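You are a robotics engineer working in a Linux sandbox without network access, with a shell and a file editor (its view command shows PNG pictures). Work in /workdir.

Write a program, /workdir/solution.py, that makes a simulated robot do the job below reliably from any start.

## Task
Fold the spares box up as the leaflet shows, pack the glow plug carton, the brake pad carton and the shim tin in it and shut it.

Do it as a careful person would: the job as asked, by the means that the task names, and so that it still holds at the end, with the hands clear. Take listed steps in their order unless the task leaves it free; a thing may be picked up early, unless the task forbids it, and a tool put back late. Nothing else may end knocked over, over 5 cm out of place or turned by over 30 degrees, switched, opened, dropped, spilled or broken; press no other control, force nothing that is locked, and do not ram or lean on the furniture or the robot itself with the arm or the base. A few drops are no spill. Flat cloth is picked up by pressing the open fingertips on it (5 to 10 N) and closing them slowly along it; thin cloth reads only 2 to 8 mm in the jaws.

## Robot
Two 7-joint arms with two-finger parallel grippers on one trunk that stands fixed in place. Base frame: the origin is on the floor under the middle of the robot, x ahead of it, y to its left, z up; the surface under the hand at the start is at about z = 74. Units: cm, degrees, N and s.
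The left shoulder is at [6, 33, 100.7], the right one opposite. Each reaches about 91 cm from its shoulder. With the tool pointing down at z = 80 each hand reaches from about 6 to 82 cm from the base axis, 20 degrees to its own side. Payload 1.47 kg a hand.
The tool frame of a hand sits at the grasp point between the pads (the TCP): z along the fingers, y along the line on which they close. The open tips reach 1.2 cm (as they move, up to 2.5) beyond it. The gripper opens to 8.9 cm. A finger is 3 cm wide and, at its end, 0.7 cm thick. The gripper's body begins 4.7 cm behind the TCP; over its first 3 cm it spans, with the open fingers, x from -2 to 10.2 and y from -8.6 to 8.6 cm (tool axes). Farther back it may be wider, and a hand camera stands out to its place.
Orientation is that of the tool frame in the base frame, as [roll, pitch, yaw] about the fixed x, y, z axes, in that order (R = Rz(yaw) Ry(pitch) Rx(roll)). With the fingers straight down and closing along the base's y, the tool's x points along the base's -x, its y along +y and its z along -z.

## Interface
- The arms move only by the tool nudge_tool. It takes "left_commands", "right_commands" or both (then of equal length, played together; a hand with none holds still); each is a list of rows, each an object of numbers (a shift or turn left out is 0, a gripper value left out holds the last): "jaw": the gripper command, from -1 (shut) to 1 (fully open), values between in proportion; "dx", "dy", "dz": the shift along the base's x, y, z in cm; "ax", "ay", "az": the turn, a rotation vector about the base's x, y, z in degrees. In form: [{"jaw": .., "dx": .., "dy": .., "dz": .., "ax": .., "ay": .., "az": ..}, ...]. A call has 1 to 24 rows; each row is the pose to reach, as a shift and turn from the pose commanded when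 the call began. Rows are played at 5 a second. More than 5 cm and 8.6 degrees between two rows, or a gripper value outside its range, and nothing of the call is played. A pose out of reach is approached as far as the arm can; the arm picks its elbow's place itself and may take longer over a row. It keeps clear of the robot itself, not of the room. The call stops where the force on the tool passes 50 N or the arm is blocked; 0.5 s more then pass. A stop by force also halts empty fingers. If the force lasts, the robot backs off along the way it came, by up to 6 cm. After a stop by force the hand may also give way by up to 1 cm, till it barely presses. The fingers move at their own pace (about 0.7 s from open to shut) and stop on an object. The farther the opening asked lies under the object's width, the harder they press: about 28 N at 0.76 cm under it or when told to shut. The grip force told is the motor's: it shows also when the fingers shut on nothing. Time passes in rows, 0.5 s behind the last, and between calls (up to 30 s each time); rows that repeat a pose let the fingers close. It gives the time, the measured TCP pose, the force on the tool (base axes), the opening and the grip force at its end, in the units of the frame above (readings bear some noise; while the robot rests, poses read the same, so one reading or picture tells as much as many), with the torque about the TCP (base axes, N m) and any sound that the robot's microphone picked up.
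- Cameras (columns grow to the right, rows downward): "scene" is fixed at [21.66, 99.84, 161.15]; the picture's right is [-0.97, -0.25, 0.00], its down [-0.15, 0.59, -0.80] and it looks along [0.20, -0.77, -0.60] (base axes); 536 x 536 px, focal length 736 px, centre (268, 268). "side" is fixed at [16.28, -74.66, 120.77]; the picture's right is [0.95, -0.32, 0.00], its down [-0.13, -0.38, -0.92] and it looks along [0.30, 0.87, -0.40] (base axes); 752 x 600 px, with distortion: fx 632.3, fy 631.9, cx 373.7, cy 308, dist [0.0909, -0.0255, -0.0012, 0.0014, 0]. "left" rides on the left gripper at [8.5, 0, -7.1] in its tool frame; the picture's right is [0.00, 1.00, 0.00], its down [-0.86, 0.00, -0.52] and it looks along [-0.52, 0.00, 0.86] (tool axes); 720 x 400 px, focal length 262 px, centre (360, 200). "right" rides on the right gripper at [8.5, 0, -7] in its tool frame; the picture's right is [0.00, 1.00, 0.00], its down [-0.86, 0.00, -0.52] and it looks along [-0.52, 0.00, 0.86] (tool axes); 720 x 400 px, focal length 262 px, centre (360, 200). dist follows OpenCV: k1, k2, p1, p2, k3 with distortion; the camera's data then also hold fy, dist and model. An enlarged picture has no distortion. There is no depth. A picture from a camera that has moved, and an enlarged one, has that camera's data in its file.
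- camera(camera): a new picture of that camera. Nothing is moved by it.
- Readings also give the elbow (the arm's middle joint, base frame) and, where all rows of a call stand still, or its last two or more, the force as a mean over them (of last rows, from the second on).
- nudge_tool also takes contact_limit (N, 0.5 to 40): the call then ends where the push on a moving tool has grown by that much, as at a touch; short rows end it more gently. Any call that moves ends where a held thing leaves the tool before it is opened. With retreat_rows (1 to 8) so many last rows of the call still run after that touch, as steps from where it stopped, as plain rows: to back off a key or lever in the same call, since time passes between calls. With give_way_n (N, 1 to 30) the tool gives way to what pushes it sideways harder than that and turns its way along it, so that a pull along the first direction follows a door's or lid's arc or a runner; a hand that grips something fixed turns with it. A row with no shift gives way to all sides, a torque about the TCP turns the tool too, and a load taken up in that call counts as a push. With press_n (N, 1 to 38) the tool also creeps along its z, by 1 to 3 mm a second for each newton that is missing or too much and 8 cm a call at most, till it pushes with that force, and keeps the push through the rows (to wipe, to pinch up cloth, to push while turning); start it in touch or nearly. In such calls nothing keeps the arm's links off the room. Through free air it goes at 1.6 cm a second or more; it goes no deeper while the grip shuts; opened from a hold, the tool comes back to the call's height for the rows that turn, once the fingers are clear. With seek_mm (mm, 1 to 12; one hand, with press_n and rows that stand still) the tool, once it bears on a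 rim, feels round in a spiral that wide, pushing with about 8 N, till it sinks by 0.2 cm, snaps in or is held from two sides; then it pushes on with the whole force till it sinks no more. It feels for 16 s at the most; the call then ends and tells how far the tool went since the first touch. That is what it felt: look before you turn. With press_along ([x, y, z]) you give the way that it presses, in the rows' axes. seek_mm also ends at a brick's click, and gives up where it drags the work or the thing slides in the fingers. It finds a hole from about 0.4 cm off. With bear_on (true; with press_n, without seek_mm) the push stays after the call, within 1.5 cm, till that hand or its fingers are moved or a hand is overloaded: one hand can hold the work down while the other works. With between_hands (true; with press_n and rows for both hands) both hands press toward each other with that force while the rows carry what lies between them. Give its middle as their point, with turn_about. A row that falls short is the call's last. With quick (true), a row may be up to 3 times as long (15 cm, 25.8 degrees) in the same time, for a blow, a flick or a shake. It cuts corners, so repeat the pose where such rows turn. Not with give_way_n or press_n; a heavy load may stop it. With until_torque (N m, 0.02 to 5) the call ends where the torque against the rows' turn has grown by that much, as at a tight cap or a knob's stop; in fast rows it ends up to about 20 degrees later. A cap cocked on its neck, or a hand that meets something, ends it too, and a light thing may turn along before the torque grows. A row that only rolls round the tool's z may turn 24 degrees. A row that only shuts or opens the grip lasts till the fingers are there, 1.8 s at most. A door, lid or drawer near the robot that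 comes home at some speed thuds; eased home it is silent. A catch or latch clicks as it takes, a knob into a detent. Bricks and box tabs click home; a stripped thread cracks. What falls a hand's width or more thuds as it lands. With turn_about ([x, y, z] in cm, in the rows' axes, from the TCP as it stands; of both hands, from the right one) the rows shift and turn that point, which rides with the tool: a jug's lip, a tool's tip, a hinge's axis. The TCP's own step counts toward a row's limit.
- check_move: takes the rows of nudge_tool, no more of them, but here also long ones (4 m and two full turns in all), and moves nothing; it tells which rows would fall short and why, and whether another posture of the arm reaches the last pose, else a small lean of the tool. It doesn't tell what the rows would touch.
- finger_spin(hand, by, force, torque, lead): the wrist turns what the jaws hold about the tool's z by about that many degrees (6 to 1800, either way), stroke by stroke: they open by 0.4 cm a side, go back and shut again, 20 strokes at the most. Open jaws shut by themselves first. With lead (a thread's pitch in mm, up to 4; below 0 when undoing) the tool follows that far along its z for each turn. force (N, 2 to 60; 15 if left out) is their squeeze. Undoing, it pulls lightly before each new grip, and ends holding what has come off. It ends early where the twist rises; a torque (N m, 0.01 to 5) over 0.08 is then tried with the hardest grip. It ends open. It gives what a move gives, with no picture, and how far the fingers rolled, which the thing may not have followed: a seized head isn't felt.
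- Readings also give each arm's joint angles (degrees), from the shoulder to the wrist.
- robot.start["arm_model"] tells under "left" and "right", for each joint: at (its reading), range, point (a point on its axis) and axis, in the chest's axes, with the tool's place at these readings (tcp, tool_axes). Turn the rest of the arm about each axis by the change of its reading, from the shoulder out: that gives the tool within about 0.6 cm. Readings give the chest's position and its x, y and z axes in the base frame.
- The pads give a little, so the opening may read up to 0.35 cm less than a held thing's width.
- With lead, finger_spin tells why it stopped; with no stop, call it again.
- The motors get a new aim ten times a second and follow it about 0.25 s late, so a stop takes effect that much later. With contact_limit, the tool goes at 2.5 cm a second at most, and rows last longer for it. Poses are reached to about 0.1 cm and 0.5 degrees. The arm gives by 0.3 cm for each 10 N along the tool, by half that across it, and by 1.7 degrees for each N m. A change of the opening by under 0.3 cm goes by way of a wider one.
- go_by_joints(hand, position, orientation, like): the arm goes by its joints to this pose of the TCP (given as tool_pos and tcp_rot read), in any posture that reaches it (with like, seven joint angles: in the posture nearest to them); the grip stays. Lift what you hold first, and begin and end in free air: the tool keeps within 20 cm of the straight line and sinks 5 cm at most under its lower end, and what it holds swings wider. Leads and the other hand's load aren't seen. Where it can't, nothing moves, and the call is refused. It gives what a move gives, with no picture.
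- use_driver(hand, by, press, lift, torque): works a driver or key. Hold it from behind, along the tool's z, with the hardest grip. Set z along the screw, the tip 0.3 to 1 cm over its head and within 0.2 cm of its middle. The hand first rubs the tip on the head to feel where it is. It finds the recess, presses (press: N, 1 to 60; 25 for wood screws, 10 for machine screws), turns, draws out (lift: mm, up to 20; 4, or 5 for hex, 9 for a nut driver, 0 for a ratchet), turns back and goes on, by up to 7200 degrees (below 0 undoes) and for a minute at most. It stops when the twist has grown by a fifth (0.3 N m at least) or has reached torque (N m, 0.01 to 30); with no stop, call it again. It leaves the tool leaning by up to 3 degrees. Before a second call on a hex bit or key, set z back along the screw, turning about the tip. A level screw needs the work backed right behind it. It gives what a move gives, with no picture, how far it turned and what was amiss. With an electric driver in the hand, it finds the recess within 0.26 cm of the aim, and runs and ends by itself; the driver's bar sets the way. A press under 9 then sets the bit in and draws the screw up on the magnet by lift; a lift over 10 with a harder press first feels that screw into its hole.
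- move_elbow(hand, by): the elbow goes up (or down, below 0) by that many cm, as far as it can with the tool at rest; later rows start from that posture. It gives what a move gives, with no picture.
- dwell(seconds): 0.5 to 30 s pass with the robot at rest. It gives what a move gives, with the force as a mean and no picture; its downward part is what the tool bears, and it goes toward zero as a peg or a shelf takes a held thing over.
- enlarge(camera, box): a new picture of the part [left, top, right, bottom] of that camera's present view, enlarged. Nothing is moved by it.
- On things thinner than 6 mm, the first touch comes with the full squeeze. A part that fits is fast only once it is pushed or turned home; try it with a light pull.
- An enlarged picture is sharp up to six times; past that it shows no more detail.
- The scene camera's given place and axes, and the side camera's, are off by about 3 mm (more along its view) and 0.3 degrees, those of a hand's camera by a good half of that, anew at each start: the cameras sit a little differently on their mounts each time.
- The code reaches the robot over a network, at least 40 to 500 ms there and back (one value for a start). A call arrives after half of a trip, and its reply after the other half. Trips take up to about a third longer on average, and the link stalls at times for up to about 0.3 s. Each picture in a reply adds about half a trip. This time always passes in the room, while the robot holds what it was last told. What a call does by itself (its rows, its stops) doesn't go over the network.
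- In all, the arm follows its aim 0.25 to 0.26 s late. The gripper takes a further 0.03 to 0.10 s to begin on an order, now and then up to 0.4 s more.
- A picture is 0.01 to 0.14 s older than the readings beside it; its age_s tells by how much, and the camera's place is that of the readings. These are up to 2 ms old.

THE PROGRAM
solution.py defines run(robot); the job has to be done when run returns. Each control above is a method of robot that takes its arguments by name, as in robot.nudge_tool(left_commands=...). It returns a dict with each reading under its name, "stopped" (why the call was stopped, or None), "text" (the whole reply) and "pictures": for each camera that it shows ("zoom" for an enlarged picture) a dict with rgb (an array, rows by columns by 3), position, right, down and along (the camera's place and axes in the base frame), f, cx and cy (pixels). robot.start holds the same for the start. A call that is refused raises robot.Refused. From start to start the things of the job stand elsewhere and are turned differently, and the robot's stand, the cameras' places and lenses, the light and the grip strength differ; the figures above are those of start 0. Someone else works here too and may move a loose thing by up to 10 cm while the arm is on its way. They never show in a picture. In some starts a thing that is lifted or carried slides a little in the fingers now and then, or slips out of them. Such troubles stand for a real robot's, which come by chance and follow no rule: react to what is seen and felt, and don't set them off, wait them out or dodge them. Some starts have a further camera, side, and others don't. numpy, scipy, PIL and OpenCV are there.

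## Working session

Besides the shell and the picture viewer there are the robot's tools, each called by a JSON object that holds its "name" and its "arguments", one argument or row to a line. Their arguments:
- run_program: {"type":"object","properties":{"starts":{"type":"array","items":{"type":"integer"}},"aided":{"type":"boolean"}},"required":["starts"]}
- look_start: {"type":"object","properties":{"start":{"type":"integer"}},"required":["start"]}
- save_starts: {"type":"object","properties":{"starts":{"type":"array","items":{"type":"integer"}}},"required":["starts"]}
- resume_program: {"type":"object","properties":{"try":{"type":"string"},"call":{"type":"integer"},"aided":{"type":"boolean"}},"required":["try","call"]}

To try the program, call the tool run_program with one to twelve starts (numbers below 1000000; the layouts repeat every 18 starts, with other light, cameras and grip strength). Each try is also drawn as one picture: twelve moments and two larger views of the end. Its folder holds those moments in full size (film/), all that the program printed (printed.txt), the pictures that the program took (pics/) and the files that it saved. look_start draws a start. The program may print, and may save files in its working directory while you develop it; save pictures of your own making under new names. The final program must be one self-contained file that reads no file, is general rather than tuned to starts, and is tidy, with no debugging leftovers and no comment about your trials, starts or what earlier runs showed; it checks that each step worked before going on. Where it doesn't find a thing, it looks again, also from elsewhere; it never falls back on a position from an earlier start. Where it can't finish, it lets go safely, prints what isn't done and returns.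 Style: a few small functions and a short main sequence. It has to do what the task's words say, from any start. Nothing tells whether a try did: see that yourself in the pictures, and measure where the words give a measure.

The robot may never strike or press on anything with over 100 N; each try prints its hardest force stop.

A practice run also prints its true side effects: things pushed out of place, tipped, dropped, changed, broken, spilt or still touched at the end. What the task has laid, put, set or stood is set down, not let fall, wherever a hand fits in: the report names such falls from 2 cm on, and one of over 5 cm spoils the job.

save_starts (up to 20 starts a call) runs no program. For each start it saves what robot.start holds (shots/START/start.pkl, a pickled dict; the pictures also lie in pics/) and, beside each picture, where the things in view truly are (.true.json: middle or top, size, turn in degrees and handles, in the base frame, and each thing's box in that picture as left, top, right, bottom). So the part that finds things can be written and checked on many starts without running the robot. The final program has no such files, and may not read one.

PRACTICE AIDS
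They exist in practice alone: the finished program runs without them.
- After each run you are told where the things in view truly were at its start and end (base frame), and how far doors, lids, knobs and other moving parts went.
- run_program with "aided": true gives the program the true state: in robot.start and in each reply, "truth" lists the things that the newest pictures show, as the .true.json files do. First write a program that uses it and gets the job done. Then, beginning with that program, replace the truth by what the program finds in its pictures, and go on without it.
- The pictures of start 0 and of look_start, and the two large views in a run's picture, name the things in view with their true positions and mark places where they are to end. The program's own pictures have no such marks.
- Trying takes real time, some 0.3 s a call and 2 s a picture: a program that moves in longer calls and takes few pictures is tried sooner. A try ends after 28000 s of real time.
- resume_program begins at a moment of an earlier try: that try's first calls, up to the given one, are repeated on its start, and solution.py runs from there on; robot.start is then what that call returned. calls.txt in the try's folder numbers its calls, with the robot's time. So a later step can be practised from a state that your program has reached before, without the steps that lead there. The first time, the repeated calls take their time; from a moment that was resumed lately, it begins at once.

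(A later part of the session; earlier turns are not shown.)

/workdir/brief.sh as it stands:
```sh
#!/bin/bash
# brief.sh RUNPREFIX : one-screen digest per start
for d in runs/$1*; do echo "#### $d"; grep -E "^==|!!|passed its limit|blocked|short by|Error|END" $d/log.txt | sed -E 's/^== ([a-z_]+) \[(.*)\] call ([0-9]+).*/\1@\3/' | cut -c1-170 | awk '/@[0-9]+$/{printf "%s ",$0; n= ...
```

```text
truly, at the start (base frame, cm): spares box middle [40.5, 1.7, 74.1], turned -74.0 degrees; glow plug carton middle [55.0, 20.3, 74.9], turned 96.0 degrees; spares box inside top [40.6, 1.7, 74.3], turned -74.0 degrees; brake pad carton middle [29.0, 19.8, 74.9], turned -76.0 degrees; shim tin middle [36.3, -22.4, 74.9], turned -163.0 degrees; spares box left back ear middle [46.8, 13.6, 74.1], turned to 0.0 degrees (shut 90.0, open 0.0); spares box left lid wing middle [55.9, 15.1, 74.1], turned to 0.0 degrees (shut 90.0, open 0.0); spares box left side middle [37.9, 11.2, 74.1], turned to 0.0 degrees (shut 90.0, open 0.0); spares box back wall middle [49.5, 4.2, 74.1], turned to -0.0 degrees (shut 90.0, open 0.0); spares box right side middle [43.1, -7.8, 74.1], turned to 0.0 degrees (shut 90.0, open 0.0); spares box lid middle [58.0, 6.6, 74.1], turned to 0.0 degrees (shut 90.0, open 0.0); spares box right back ear middle [52.0, -5.3, 74.1], turned to 0.0 degrees (shut 90.0, open 0.0); spares box right front ear middle [33.9, -10.3, 74.1], turned to -0.0 degrees (shut 90.0, open 0.0); spares box lid flap middle [66.0, 8.8, 74.1], turned to 0.0 degrees (shut 90.0, open 0.0); spares box left front ear middle [28.7, 8.6, 74.1], turned to -0.0 degrees (shut 90.0, open 0.0); spares box front wall middle [31.5, -0.8, 74.1], turned to -0.0 degrees (shut 90.0, open 0.0)
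truly, at the end (base frame, cm): spares box middle [46.0, 1.2, 74.1], turned -87.0 degrees; glow plug carton middle [44.2, -2.8, 75.2], turned 3.0 degrees; spares box inside top [46.2, 1.2, 74.3], turned -87.0 degrees; brake pad carton middle [44.3, 5.2, 75.2], turned -177.0 degrees; shim tin middle [49.4, 1.6, 75.2], turned -146.0 degrees; sealed bearing middle [56.5, -42.0, 74.4], turned -90.0 degrees; sealed bearing middle [56.5, -48.0, 74.4], turned -90.0 degrees; sealed bearing middle [62.5, -42.0, 74.4], turned -90.0 degrees; sealed bearing middle [62.5, -48.0, 74.4], turned -90.0 degrees; spares box left side middle [45.7, 8.9, 76.3], turned to 89.1 degrees (shut 90.0, open 0.0); spares box left lid wing middle [46.0, 8.5, 76.8], turned to 87.3 degrees (shut 90.0, open 0.0); spares box left front ear middle [39.0, 5.9, 76.3], turned to 89.5 degrees (shut 90.0, open 0.0); input shaft middle [71.0, -40.5, 78.3], turned -90.0 degrees; spares box right side middle [46.4, -6.5, 76.3], turned to 89.1 degrees (shut 90.0, open 0.0); spares box right lid wing middle [46.7, -6.1, 76.8], turned to 87.3 degrees (shut 90.0, open 0.0); spares box right front ear middle [39.4, -4.1, 76.3], turned to 89.5 degrees (shut 90.0, open 0.0)
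truly, parts that move: spares box left back ear turns from 90 (shut) to 0 (open) degrees: 0 at the start, -34 to 163.1 on the way, 89.4 at the end; spares box left lid wing turns from 90 (shut) to 0 (open) degrees: 0 at the start, 0 to 94.1 on the way, 87.3 at the end; spares box left side turns from 90 (shut) to 0 (open) degrees: 0 at the start, 0 to 147.9 on the way, 89.1 at the end; spares box back wall turns from 90 (shut) to 0 (open) degrees: -0 at the start, -0.8 to 90.6 on the way, 88.7 at the end; spares box right side turns from 90 (shut) to 0 (open) degrees: 0 at the start, 0 to 146.3 on the way, 89.1 at the end; spares box lid turns from 90 (shut) to 0 (open) degrees: 0 at the start, -0.2 to 91.6 on the way, 91.6 at the end; spares box right back ear turns from 90 (shut) to 0 (open) degrees: 0 at the start, -27.9 to 163.9 on the way, 91.5 at the end; spares box right front ear turns from 90 (shut) to 0 (open) degrees: -0 at the start, -27.9 to 162 on the way, 89.5 at the end
The box is packed and shut.
END real 1096s LS=88 LF=90 LB=90 RS=88 RF=89 RB=92 WT=89 IW=91 FW=90 BW=89 LID=91 LW=86 RW=86 FL=88

start 1135: the program ran to its end; ended at 646 s after 303 calls; force stops 0; side effects: none; picture: runs/078_start1135/film.png
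truly, at the start (base frame, cm): spares box middle [35.6, 21.8, 74.1], turned -121.0 degrees; glow plug carton middle [38.7, -4.2, 74.9], turned -165.0 degrees; spares box inside top [35.7, 21.7, 74.3], turned -121.0 degrees; brake pad carton middle [53.1, 30.3, 74.9], turned -140.0 degrees; shim tin middle [38.2, -12.8, 74.9], turned 45.0 degrees; spares box right lid wing middle [46.7, 4.7, 74.1], turned to 0.0 degrees (shut 90.0, open 0.0); spares box right back ear middle [38.3, 8.7, 74.1], turned to 0.0 degrees (shut 90.0, open 0.0); spares box lid flap middle [58.1, 8.0, 74.1], turned to 0.0 degrees (shut 90.0, open 0.0); spares box lid middle [51.0, 12.4, 74.1], turned to 0.0 degrees (shut 90.0, open 0.0); spares box left side middle [40.7, 30.2, 74.1], turned to 0.0 degrees (shut 90.0, open 0.0); spares box left front ear middle [32.5, 35.2, 74.1], turned to -0.0 degrees (shut 90.0, open 0.0); spares box back wall middle [43.5, 17.0, 74.1], turned to -0.0 degrees (shut 90.0, open 0.0); spares box left back ear middle [48.6, 25.4, 74.1], turned to 0.0 degrees (shut 90.0, open 0.0); spares box right side middle [30.4, 13.5, 74.1], turned to 0.0 degrees (shut 90.0, open 0.0); spares box left lid wing middle [55.9, 19.8, 74.1], turned to 0.0 degrees (shut 90.0, open 0.0); sealed bearing middle [51.5, -32.0, 74.4], turned -90.0 degrees
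truly, at the end (base frame, cm): spares box middle [46.1, 2.7, 74.1], turned -93.0 degrees; glow plug carton middle [44.0, -1.1, 75.2], turned 177.0 degrees; spares box inside top [46.2, 2.7, 74.3], turned -93.0 degrees; brake pad carton middle [44.7, 6.7, 75.2], turned 176.0 degrees; shim tin middle [49.3, 3.0, 75.2], turned 56.0 degrees; sealed bearing middle [51.5, -38.0, 74.4], turned -90.0 degrees; sealed bearing middle [51.5, -32.0, 74.4], turned -90.0 degrees; sealed bearing middle [57.5, -38.0, 74.4], turned -90.0 degrees; sealed bearing middle [57.5, -32.0, 74.4], turned -90.0 degrees; geared output shaft middle [66.0, -37.5, 77.3], turned -90.0 degrees; input shaft middle [66.0, -30.5, 78.3], turned -90.0 degrees; spares box left side middle [46.5, 10.3, 76.3], turned to 89.1 degrees (shut 90.0, open 0.0); spares box left lid wing middle [46.7, 9.9, 76.8], turned to 87.3 degrees (shut 90.0, open 0.0); spares box left front ear middle [39.5, 8.0, 76.3], turned to 89.5 degrees (shut 90.0, open 0.0); spares box wall top middle [39.2, 3.0, 78.5], turned to 89.4 degrees (shut 90.0, open 0.0); spares box right side middle [45.6, -5.0, 76.3], turned to 89.1 degrees (shut 90.0, open 0.0)
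truly, parts that move: spares box right lid wing turns from 90 (shut) to 0 (open) degrees: 0 at the start, -0.5 to 87.3 on the way, 87.3 at the end; spares box right back ear turns from 90 (shut) to 0 (open) degrees: 0 at the start, -22.9 to 165.8 on the way, 89.6 at the end; spares box lid flap turns from 90 (shut) to 0 (open) degrees: 0 at the start, 0 to 107.7 on the way, 89.2 at the end; spares box lid turns from 90 (shut) to 0 (open) degrees: 0 at the start, -0.2 to 90.5 on the way, 90.5 at the end; spares box left side turns from 90 (shut) to 0 (open) degrees: 0 at the start, 0 to 146.4 on the way, 89.1 at the end; spares box left front ear turns from 90 (shut) to 0 (open) degrees: -0 at the start, -27.9 to 161.2 on the way, 89.5 at the end; spares box back wall turns from 90 (shut) to 0 (open) degrees: -0 at the start, -0.7 to 90.6 on the way, 89.7 at the end; spares box left back ear turns from 90 (shut) to 0 (open) degrees: 0 at the start, -27.9 to 161.9 on the way, 89.5 at the end
Mishap: a place is out of reach
The box is packed and shut.
END real 1127s RS=88 RF=90 RB=91 LS=89 LF=90 LB=90 WT=89 IW=90 FW=90 BW=91 LID=90 RW=87 LW=87 FL=90

start 1094: the program ran to its end; ended at 617 s after 280 calls; force stops 0; side effects: none; picture: runs/078_start1094/film.png
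truly, at the start (base frame, cm): spares box middle [40.5, 1.7, 74.1], turned -74.0 degrees; glow plug carton middle [55.0, 20.3, 74.9], turned 96.0 degrees; spares box inside top [40.7, 1.7, 74.3], turned -74.0 degrees; brake pad carton middle [29.0, 19.8, 74.9], turned -76.0 degrees; shim tin middle [36.2, -22.4, 74.9], turned -163.0 degrees; spares box right front ear middle [33.9, -10.3, 74.1], turned to -0.0 degrees (shut 90.0, open 0.0); spares box right side middle [43.1, -7.8, 74.1], turned to 0.0 degrees (shut 90.0, open 0.0); spares box front wall middle [31.5, -0.8, 74.1], turned to -0.0 degrees (shut 90.0, open 0.0); spares box left back ear middle [46.8, 13.6, 74.1], turned to 0.0 degrees (shut 90.0, open 0.0); spares box wall top middle [29.1, -1.5, 74.1], turned to -0.0 degrees (shut 90.0, open 0.0); spares box left side middle [37.9, 11.1, 74.1], turned to 0.0 degrees (shut 90.0, open 0.0); spares box inner wall middle [26.7, -2.1, 74.1], turned to 0.0 degrees (shut 90.0, open 0.0); spares box right back ear middle [52.0, -5.3, 74.1], turned to 0.0 degrees (shut 90.0, open 0.0); spares box back wall middle [49.5, 4.2, 74.1], turned to -0.0 degrees (shut 90.0, open 0.0); spares box left lid wing middle [55.9, 15.1, 74.1], turned to 0.0 degrees (shut 90.0, open 0.0); spares box left front ear middle [28.7, 8.6, 74.1], turned to -0.0 degrees (shut 90.0, open 0.0)
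truly, at the end (base frame, cm): spares box middle [46.1, 1.8, 74.1], turned -87.0 degrees; glow plug carton middle [44.3, -2.3, 75.2], turned 3.0 degrees; spares box inside top [46.2, 1.8, 74.3], turned -87.0 degrees; brake pad carton middle [44.6, 5.9, 75.2], turned -178.0 degrees; shim tin middle [49.5, 2.3, 75.2], turned -145.0 degrees; sealed bearing middle [56.5, -42.0, 74.4], turned -90.0 degrees; sealed bearing middle [56.5, -48.0, 74.4], turned -90.0 degrees; sealed bearing middle [62.5, -42.0, 74.4], turned -90.0 degrees; sealed bearing middle [62.5, -48.0, 74.4], turned -90.0 degrees; spares box left side middle [45.7, 9.4, 76.3], turned to 89.1 degrees (shut 90.0, open 0.0); spares box left lid wing middle [46.0, 9.0, 76.8], turned to 87.3 degrees (shut 90.0, open 0.0); spares box left front ear middle [39.0, 6.4, 76.3], turned to 89.5 degrees (shut 90.0, open 0.0); input shaft middle [71.0, -40.5, 78.3], turned -90.0 degrees; spares box right side middle [46.4, -5.9, 76.3], turned to 89.1 degrees (shut 90.0, open 0.0); spares box right lid wing middle [46.7, -5.5, 76.8], turned to 87.3 degrees (shut 90.0, open 0.0); geared output shaft middle [71.0, -47.5, 77.3], turned -90.0 degrees
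truly, parts that move: spares box right front ear turns from 90 (shut) to 0 (open) degrees: -0 at the start, -23.1 to 163.3 on the way, 89.5 at the end; spares box right side turns from 90 (shut) to 0 (open) degrees: 0 at the start, 0 to 144.2 on the way, 89.1 at the end; spares box front wall turns from 90 (shut) to 0 (open) degrees: -0 at the start, -0.3 to 90.7 on the way, 89.3 at the end; spares box left back ear turns from 90 (shut) to 0 (open) degrees: 0 at the start, -27.9 to 162.9 on the way, 89.9 at the end; spares box wall top turns from 90 (shut) to 0 (open) degrees: -0 at the start, -0 to 89.6 on the way, 89.3 at the end; spares box left side turns from 90 (shut) to 0 (open) degrees: 0 at the start, 0 to 146.3 on the way, 89.1 at the end; spares box inner wall turns from 90 (shut) to 0 (open) degrees: 0 at the start, 0 to 107.8 on the way, 90.2 at the end; spares box right back ear turns from 90 (shut) to 0 (open) degrees: 0 at the start, -23.1 to 163.1 on the way, 90.2 at the end
The box is packed and shut.
END real 1048s LS=88 LF=91 LB=91 RS=88 RF=91 RB=91 WT=89 IW=90 FW=90 LID=90 LW=86 BW=91 RW=86 FL=89

start 1128: the program ran to its end; ended at 601 s after 283 calls; force stops 0; side effects: none; picture: runs/078_start1128/film.png
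truly, at the start (base frame, cm): spares box middle [37.6, 3.3, 74.1], turned -121.0 degrees; glow plug carton middle [28.0, 22.4, 74.9], turned 103.0 degrees; spares box inside top [37.7, 3.2, 74.3], turned -121.0 degrees; brake pad carton middle [45.5, 21.5, 74.9], turned 108.0 degrees; shim tin middle [35.3, -18.1, 74.9], turned 146.0 degrees; spares box right back ear middle [40.5, -9.8, 74.1], turned to 0.0 degrees (shut 90.0, open 0.0); spares box right side middle [32.5, -5.1, 74.1], turned to 0.0 degrees (shut 90.0, open 0.0); spares box back wall middle [45.6, -1.5, 74.1], turned to -0.0 degrees (shut 90.0, open 0.0); spares box right lid wing middle [48.8, -13.7, 74.1], turned to 0.0 degrees (shut 90.0, open 0.0); spares box lid middle [53.1, -6.0, 74.1], turned to 0.0 degrees (shut 90.0, open 0.0); spares box right front ear middle [24.4, -0.2, 74.1], turned to -0.0 degrees (shut 90.0, open 0.0); spares box front wall middle [29.6, 8.1, 74.1], turned to -0.0 degrees (shut 90.0, open 0.0); spares box left back ear middle [50.6, 7.0, 74.1], turned to 0.0 degrees (shut 90.0, open 0.0); spares box left side middle [42.6, 11.8, 74.1], turned to 0.0 degrees (shut 90.0, open 0.0); spares box wall top middle [27.4, 9.4, 74.1], turned to -0.0 degrees (shut 90.0, open 0.0); spares box left lid wing middle [57.9, 1.4, 74.1], turned to 0.0 degrees (shut 90.0, open 0.0)
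truly, at the end (base frame, cm): spares box middle [46.0, 2.9, 74.1], turned -94.0 degrees; glow plug carton middle [44.0, -1.1, 75.2], turned -4.0 degrees; spares box inside top [46.2, 2.9, 74.3], turned -94.0 degrees; brake pad carton middle [44.4, 6.3, 75.2], turned -4.0 degrees; shim tin middle [49.3, 2.5, 75.2], turned 157.0 degrees; sealed bearing middle [51.5, -43.0, 74.4], turned -90.0 degrees; sealed bearing middle [51.5, -37.0, 74.4], turned -90.0 degrees; sealed bearing middle [57.5, -43.0, 74.4], turned -90.0 degrees; sealed bearing middle [57.5, -37.0, 74.4], turned -90.0 degrees; input shaft middle [66.0, -35.5, 78.3], turned -90.0 degrees; geared output shaft middle [66.0, -42.5, 77.3], turned -90.0 degrees; spares box left side middle [46.5, 10.6, 76.3], turned to 89.1 degrees (shut 90.0, open 0.0); spares box left lid wing middle [46.8, 10.1, 76.8], turned to 87.3 degrees (shut 90.0, open 0.0); spares box left front ear middle [39.5, 8.3, 76.3], turned to 89.5 degrees (shut 90.0, open 0.0); spares box wall top middle [39.1, 3.4, 78.5], turned to 89.4 degrees (shut 90.0, open 0.0); spares box lid flap middle [39.9, 3.3, 76.7], turned to 87.7 degrees (shut 90.0, open 0.0)
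truly, parts that move: spares box right back ear turns from 90 (shut) to 0 (open) degrees: 0 at the start, -25.4 to 161.9 on the way, 89.4 at the end; spares box right side turns from 90 (shut) to 0 (open) degrees: 0 at the start, 0 to 145.1 on the way, 89.1 at the end; spares box back wall turns from 90 (shut) to 0 (open) degrees: -0 at the start, -0.7 to 90.6 on the way, 88.8 at the end; spares box right lid wing turns from 90 (shut) to 0 (open) degrees: 0 at the start, 0 to 94 on the way, 87.3 at the end; spares box lid turns from 90 (shut) to 0 (open) degrees: 0 at the start, -0.2 to 91.4 on the way, 91.4 at the end; spares box right front ear turns from 90 (shut) to 0 (open) degrees: -0 at the start, -25.4 to 164.1 on the way, 89.5 at the end; spares box front wall turns from 90 (shut) to 0 (open) degrees: -0 at the start, -0.2 to 90.7 on the way, 89.3 at the end; spares box left back ear turns from 90 (shut) to 0 (open) degrees: 0 at the start, -26.7 to 162.2 on the way, 89.6 at the end
The box is packed and shut.
END real 1086s RS=88 RF=90 RB=90 LS=89 LF=90 LB=90 WT=88 IW=90 FW=90 BW=89 LID=91 LW=86 RW=86 FL=89

start 1163: the program ran to its end; ended at 676 s after 288 calls; force stops 0; side effects: none; picture: runs/078_start1163/film.png
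truly, at the start (base frame, cm): spares box middle [35.7, 14.0, 74.1], turned -96.0 degrees; glow plug carton middle [31.9, 30.1, 74.9], turned 97.0 degrees; spares box inside top [35.8, 14.0, 74.3], turned -96.0 degrees; brake pad carton middle [56.6, 28.6, 74.9], turned 116.0 degrees; shim tin middle [41.3, -12.0, 74.9], turned -27.0 degrees; spares box right back ear middle [43.9, 3.3, 74.1], turned to 0.0 degrees (shut 90.0, open 0.0); spares box right lid wing middle [53.0, 3.3, 74.1], turned to 0.0 degrees (shut 90.0, open 0.0); spares box back wall middle [45.0, 13.0, 74.1], turned to -0.0 degrees (shut 90.0, open 0.0); spares box right side middle [34.6, 4.2, 74.1], turned to 0.0 degrees (shut 90.0, open 0.0); spares box lid middle [53.7, 12.1, 74.1], turned to -0.0 degrees (shut 90.0, open 0.0); spares box lid flap middle [62.0, 11.2, 74.1], turned to 0.0 degrees (shut 90.0, open 0.0); spares box left back ear middle [45.9, 22.7, 74.1], turned to 0.0 degrees (shut 90.0, open 0.0); spares box left lid wing middle [54.9, 20.8, 74.1], turned to 0.0 degrees (shut 90.0, open 0.0); spares box right front ear middle [25.2, 5.2, 74.1], turned to -0.0 degrees (shut 90.0, open 0.0); spares box left side middle [36.7, 23.7, 74.1], turned to 0.0 degrees (shut 90.0, open 0.0); spares box front wall middle [26.4, 15.0, 74.1], turned to -0.0 degrees (shut 90.0, open 0.0)
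truly, at the end (base frame, cm): spares box middle [46.0, 2.4, 74.1], turned -92.0 degrees; glow plug carton middle [43.8, -1.5, 75.2], turned -2.0 degrees; spares box inside top [46.2, 2.4, 74.3], turned -92.0 degrees; brake pad carton middle [44.5, 6.3, 75.2], turned 178.0 degrees; shim tin middle [49.5, 2.7, 75.2], turned -15.0 degrees; sealed bearing middle [56.5, -38.0, 74.4], turned -90.0 degrees; sealed bearing middle [56.5, -32.0, 74.4], turned -90.0 degrees; sealed bearing middle [62.5, -38.0, 74.4], turned -90.0 degrees; sealed bearing middle [62.5, -32.0, 74.4], turned -90.0 degrees; spares box left side middle [46.3, 10.1, 76.3], turned to 89.3 degrees (shut 90.0, open 0.0); spares box left lid wing middle [46.6, 9.7, 76.8], turned to 87.3 degrees (shut 90.0, open 0.0); spares box left front ear middle [39.4, 7.6, 76.3], turned to 89.5 degrees (shut 90.0, open 0.0); geared output shaft middle [71.0, -37.5, 77.3], turned -90.0 degrees; spares box wall top middle [39.2, 2.6, 78.5], turned to 90.6 degrees (shut 90.0, open 0.0); spares box right side middle [45.8, -5.3, 76.3], turned to 89.3 degrees (shut 90.0, open 0.0); spares box right lid wing middle [46.2, -4.9, 76.8], turned to 87.3 degrees (shut 90.0, open 0.0)
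truly, parts that move: spares box right back ear turns from 90 (shut) to 0 (open) degrees: 0 at the start, -25.6 to 163.2 on the way, 89.4 at the end; spares box right lid wing turns from 90 (shut) to 0 (open) degrees: 0 at the start, -0.4 to 98.3 on the way, 87.3 at the end; spares box back wall turns from 90 (shut) to 0 (open) degrees: -0 at the start, -0.8 to 90.6 on the way, 88.3 at the end; spares box right side turns from 90 (shut) to 0 (open) degrees: 0 at the start, 0 to 145.1 on the way, 89.3 at the end; spares box lid turns from 90 (shut) to 0 (open) degrees: -0 at the start, -0.3 to 92 on the way, 92 at the end; spares box lid flap turns from 90 (shut) to 0 (open) degrees: 0 at the start, 0 to 101.7 on the way, 87.6 at the end; spares box left back ear turns from 90 (shut) to 0 (open) degrees: 0 at the start, -27.9 to 162 on the way, 90 at the end; spares box left lid wing turns from 90 (shut) to 0 (open) degrees: 0 at the start, 0 to 95.1 on the way, 87.3 at the end
The box is packed and shut.
END real 1217s RS=89 RF=90 RB=89 LS=89 LF=90 LB=90 WT=92 IW=89 FW=90 BW=88 LID=92 RW=87 LW=87 FL=88

start 1169: the program ran to its end; ended at 636 s after 303 calls; force stops 0; side effects: none; picture: runs/078_start1169/film.png
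truly, at the start (base frame, cm): spares box middle [53.9, -4.4, 74.1], turned -43.0 degrees; glow plug carton middle [39.6, 10.8, 74.9], turned 172.0 degrees; spares box inside top [54.0, -4.2, 74.3], turned -43.0 degrees; brake pad carton middle [45.8, 17.5, 74.9], turned 50.0 degrees; shim tin middle [79.5, -11.9, 74.9], turned 71.0 degrees; spares box right front ear middle [54.6, -18.0, 74.1], turned to -0.0 degrees (shut 90.0, open 0.0); spares box inner wall middle [44.2, -14.8, 74.1], turned to 0.0 degrees (shut 90.0, open 0.0); spares box wall top middle [45.8, -13.0, 74.1], turned to -0.0 degrees (shut 90.0, open 0.0); spares box front wall middle [47.5, -11.2, 74.1], turned to -0.0 degrees (shut 90.0, open 0.0); spares box right side middle [61.1, -11.1, 74.1], turned to 0.0 degrees (shut 90.0, open 0.0); spares box left front ear middle [40.2, -4.6, 74.1], turned to -0.0 degrees (shut 90.0, open 0.0); spares box right back ear middle [67.4, -4.3, 74.1], turned to 0.0 degrees (shut 90.0, open 0.0); spares box left side middle [46.7, 2.3, 74.1], turned to 0.0 degrees (shut 90.0, open 0.0); spares box back wall middle [60.3, 2.5, 74.1], turned to -0.0 degrees (shut 90.0, open 0.0); spares box left back ear middle [53.1, 9.1, 74.1], turned to 0.0 degrees (shut 90.0, open 0.0); spares box left lid wing middle [60.0, 15.1, 74.1], turned to 0.0 degrees (shut 90.0, open 0.0)
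truly, at the end (base frame, cm): spares box middle [45.8, 0.6, 74.1], turned -89.0 degrees; glow plug carton middle [44.3, -3.6, 75.2], turned -180.0 degrees; spares box inside top [46.0, 0.6, 74.3], turned -89.0 degrees; brake pad carton middle [44.3, 4.4, 75.2], turned 1.0 degrees; shim tin middle [49.6, 1.1, 75.2], turned 132.0 degrees; spares box left side middle [45.7, 8.2, 76.3], turned to 89.1 degrees (shut 90.0, open 0.0); spares box left lid wing middle [46.1, 7.8, 76.8], turned to 87.3 degrees (shut 90.0, open 0.0); spares box right side middle [45.9, -7.1, 76.3], turned to 89.1 degrees (shut 90.0, open 0.0); spares box left front ear middle [38.9, 5.4, 76.3], turned to 89.5 degrees (shut 90.0, open 0.0); spares box right lid wing middle [46.2, -6.7, 76.8], turned to 87.3 degrees (shut 90.0, open 0.0); spares box right front ear middle [39.1, -4.5, 76.3], turned to 89.5 degrees (shut 90.0, open 0.0)
truly, parts that move: spares box right front ear turns from 90 (shut) to 0 (open) degrees: -0 at the start, -26.5 to 167.1 on the way, 89.5 at the end; spares box inner wall turns from 90 (shut) to 0 (open) degrees: 0 at the start, 0 to 107.2 on the way, 90.3 at the end; spares box wall top turns from 90 (shut) to 0 (open) degrees: -0 at the start, -0.1 to 89.6 on the way, 89.2 at the end; spares box front wall turns from 90 (shut) to 0 (open) degrees: -0 at the start, -0.1 to 90.7 on the way, 89.3 at the end; spares box right side turns from 90 (shut) to 0 (open) degrees: 0 at the start, 0 to 145.5 on the way, 89.1 at the end; spares box left front ear turns from 90 (shut) to 0 (open) degrees: -0 at the start, -23.2 to 163.4 on the way, 89.5 at the end; spares box right back ear turns from 90 (shut) to 0 (open) degrees: 0 at the start, -26.4 to 164 on the way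, 89.5 at the end; spares box left side turns from 90 (shut) to 0 (open) degrees: 0 at the start, 0 to 144.2 on the way, 89.1 at the end
The box is packed and shut.
END real 1082s LS=88 LF=90 LB=91 RS=89 RF=90 RB=90 WT=89 IW=90 FW=91 BW=89 LID=91 LW=86 RW=86 FL=88
```

```bash
cd /workdir; ./brief.sh 078 | cut -c1-700; grep -c "== drag" runs/078*/log.txt
```

```text
#### runs/078_start1094
raise_side@8 hold_down@8 raise_side@35 hold_down@36 fold_ears@65 hold_down@78 fold_ears@89 lock_front@102 raise_back@145 pack@164 pack_spare@164 pack_spare@178 pack_spare@191 slide_box@204 crease_wings@213 lower_lid@225 crease_flap@241 tuck_flap@253 push_back@264 press_lid@270 
280 !! The box is packed and shut.
END real 1048s LS=88 LF=91 LB=91 RS=88 RF=91 RB=91 WT=89 IW=90 FW=90 LID=90 LW=86 BW=91 RW=86 FL=89

#### runs/078_start1115
raise_side@8 hold_down@8 raise_side@35 hold_down@36 fold_ears@65 hold_down@78 fold_ears@89 lock_front@102 drag@117 hold_down@123 raise_back@175 pack@194 pack_spare@194 pack_spare@207 pack_spare@220 slide_box@235 crease_wings@244 lower_lid@256 crease_flap@272 tuck_flap@284 push_back@295 press_lid@301 
311 !! The box is packed and shut.
END real 1142s LS=89 LF=90 LB=89 RS=89 RF=90 RB=91 WT=90 IW=90 FW=90 BW=89 LID=90 LW=87 RW=87 FL=90

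#### runs/078_start1126
raise_side@8 hold_down@8 raise_side@35 hold_down@36 fold_ears@65 hold_down@78 fold_ears@89 lock_front@102 raise_back@147 pack@166 pack_spare@166 pack_spare@179 pack_spare@192 slide_box@205 crease_wings@214 lower_lid@226 crease_flap@242 tuck_flap@254 push_back@266 press_lid@272 
282 !! The box is packed and shut.
END real 1149s LS=88 LF=90 LB=91 RS=88 RF=90 RB=91 WT=88 IW=93 FW=91 BW=91 LID=89 LW=86 RW=86 FL=88

#### runs/078_start1127
drag@10 drag@18 raise_side@24 hold_down@24 raise_side@52 hold_down@53 fold_ears@81 hold_down@95 fold_ears@106 lock_front@119 drag@123 hold_down@129 raise_back@181 pack@200 pack_spare@200 pack_spare@214 pack_spare@227 slide_box@240 crease_wings@249 lower_lid@261 crease_flap@277 tuck_flap@289 push_back@301 press_lid@307 
317 !! The box is packed and shut.
END real 1193s RS=89 RF=90 RB=91 LS=90 LF=90 LB=90 WT=90 IW=91 FW=91 BW=91 LID=90 RW=86 LW=86 FL=89

#### runs/078_start1128
raise_side@8 hold_down@8 raise_side@35 hold_down@36 fold_ears@66 hold_down@79 fold_ears@90 lock_front@103 raise_back@146 pack@165 pack_spare@165 pack_spare@179 pack_spare@193 slide_box@206 crease_wings@215 lower_lid@227 crease_flap@243 tuck_flap@255 push_back@267 press_lid@273 
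283 !! The box is packed and shut.
END real 1086s RS=88 RF=90 RB=90 LS=89 LF=90 LB=90 WT=88 IW=90 FW=90 BW=89 LID=91 LW=86 RW=86 FL=89

#### runs/078_start1130
raise_side@8 hold_down@8 raise_side@35 hold_down@36 fold_ears@64 hold_down@77 fold_ears@88 lock_front@101 raise_back@142 pack@161 pack_spare@161 pack_spare@175 pack_spare@188 slide_box@201 crease_wings@210 lower_lid@222 crease_flap@238 tuck_flap@250 push_back@262 press_lid@268 
278 !! The box is packed and shut.
END real 1096s LS=88 LF=90 LB=90 RS=88 RF=89 RB=92 WT=89 IW=91 FW=90 BW=89 LID=91 LW=86 RW=86 FL=88

#### runs/078_start1133
raise_side@8 hold_down@8 raise_side@35 hold_down@36 fold_ears@66 hold_down@79 fold_ears@90 lock_front@103 raise_back@145 pack@164 pack_spare@164 pack_spare@177 pack_spare@190 slide_box@205 crease_wings@214 lower_lid@226 crease_flap@242 tuck_flap@254 push_back@266 press_lid@272 
282 !! The box is packed and shut.
END real 1189s LS=88 LF=90 LB=92 RS=88 RF=90 RB=92 WT=89 IW=90 FW=91 BW=89 LID=91 LW=87 RW=87 FL=89

#### runs/078_start1135
drag@10 drag@18 raise_side@24 hold_down@24 raise_side@51 hold_down@52 fold_ears@81 hold_down@94 fold_ears@105 lock_front@118 raise_back@163 pack@182 pack_spare@182 
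193 pack l(-19.2,21.4,26.7) r(-1.6,-3.9,20.4)    right hand out of reach, approached as far as the arm can: row 4 (row 4: joint 6 at its end (1 is at the shoulder); short
193 !! Mishap: a place is out of reach
pack@200 pack_spare@200 pack_spare@213 slide_box@226 crease_wings@235 lower_lid@247 crease_flap@263 tuck_flap@275 push_back@287 press_lid@293 
303 !! The box is packed and shut.
END real 1127s RS=88 RF=90 RB=91 LS=89 LF=90 LB=90 WT=89 IW=90 FW=90 BW=91 LID=90 RW=87 LW=87 FL=90

#### runs/078_start1145
drag@10 raise_side@16 hold_down@16 raise_side@43 hold_down@44 fold_ears@72 hold_down@85 fold_ears@96 lock_front@109 raise_back@152 pack@171 pack_spare@171 pack_spare@185 pack_spare@198 slide_box@211 crease_wings@220 lower_lid@232 crease_flap@248 tuck_flap@260 push_back@272 press_lid@278 
288 !! The box is packed and shut.
END real 1208s RS=89 RF=90 RB=92 LS=89 LF=90 LB=91 WT=88 IW=91 FW=90 BW=89 LID=91 RW=87 LW=87 FL=89

#### runs/078_start1151
raise_side@8 hold_down@8 raise_side@35 hold_down@36 fold_ears@66 hold_down@79 fold_ears@90 lock_front@104 drag@108 hold_down@114 raise_back@166 pack@185 pack_spare@185 pack_spare@198 pack_spare@211 slide_box@226 crease_wings@235 lower_lid@247 crease_flap@263 tuck_flap@275 push_back@287 press_lid@293 
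303 !! The box is packed and shut.
END real 1242s LS=88 LF=90 LB=91 RS=88 RF=89 RB=91 WT=90 IW=90 FW=90 BW=89 LID=91 LW=86 RW=86 FL=88

#### runs/078_start1163
drag@10 raise_side@16 hold_down@16 raise_side@43 hold_down@44 fold_ears@71 hold_down@84 fold_ears@95 lock_front@108 raise_back@152 pack@171 pack_spare@171 pack_spare@185 pack_spare@198 slide_box@211 crease_wings@220 lower_lid@232 crease_flap@248 tuck_flap@260 push_back@272 press_lid@278 
288 !! The box is packed and shut.
END real 1217s RS=89 RF=90 RB=89 LS=89 LF=90 LB=90 WT=92 IW=89 FW=90 BW=88 LID=92 RW=87 LW=87 FL=88

#### runs/078_start1169
raise_side@8 hold_down@8 raise_side@35 hold_down@36 fold_ears@66 hold_down@79 fold_ears@90 lock_front@104 drag@108 hold_down@114 raise_back@166 pack@185 pack_spare@185 pack_spare@198 pack_spare@211 slide_box@226 crease_wings@235 lower_lid@247 crease_flap@263 tuck_flap@275 push_back@287 press_lid@293 
303 !! The box is packed and shut.
END real 1082s LS=88 LF=90 LB=91 RS=89 RF=90 RB=90 WT=89 IW=90 FW=91 BW=89 LID=91 LW=86 RW=86 FL=88

runs/078_start1094/log.txt:0
runs/078_start1115/log.txt:1
runs/078_start1126/log.txt:0
runs/078_start1127/log.txt:3
runs/078_start1128/log.txt:0
runs/078_start1130/log.txt:0
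runs/078_start1133/log.txt:0
runs/078_start1135/log.txt:2
runs/078_start1145/log.txt:1
runs/078_start1151/log.txt:1
runs/078_start1163/log.txt:1
runs/078_start1169/log.txt:1
```

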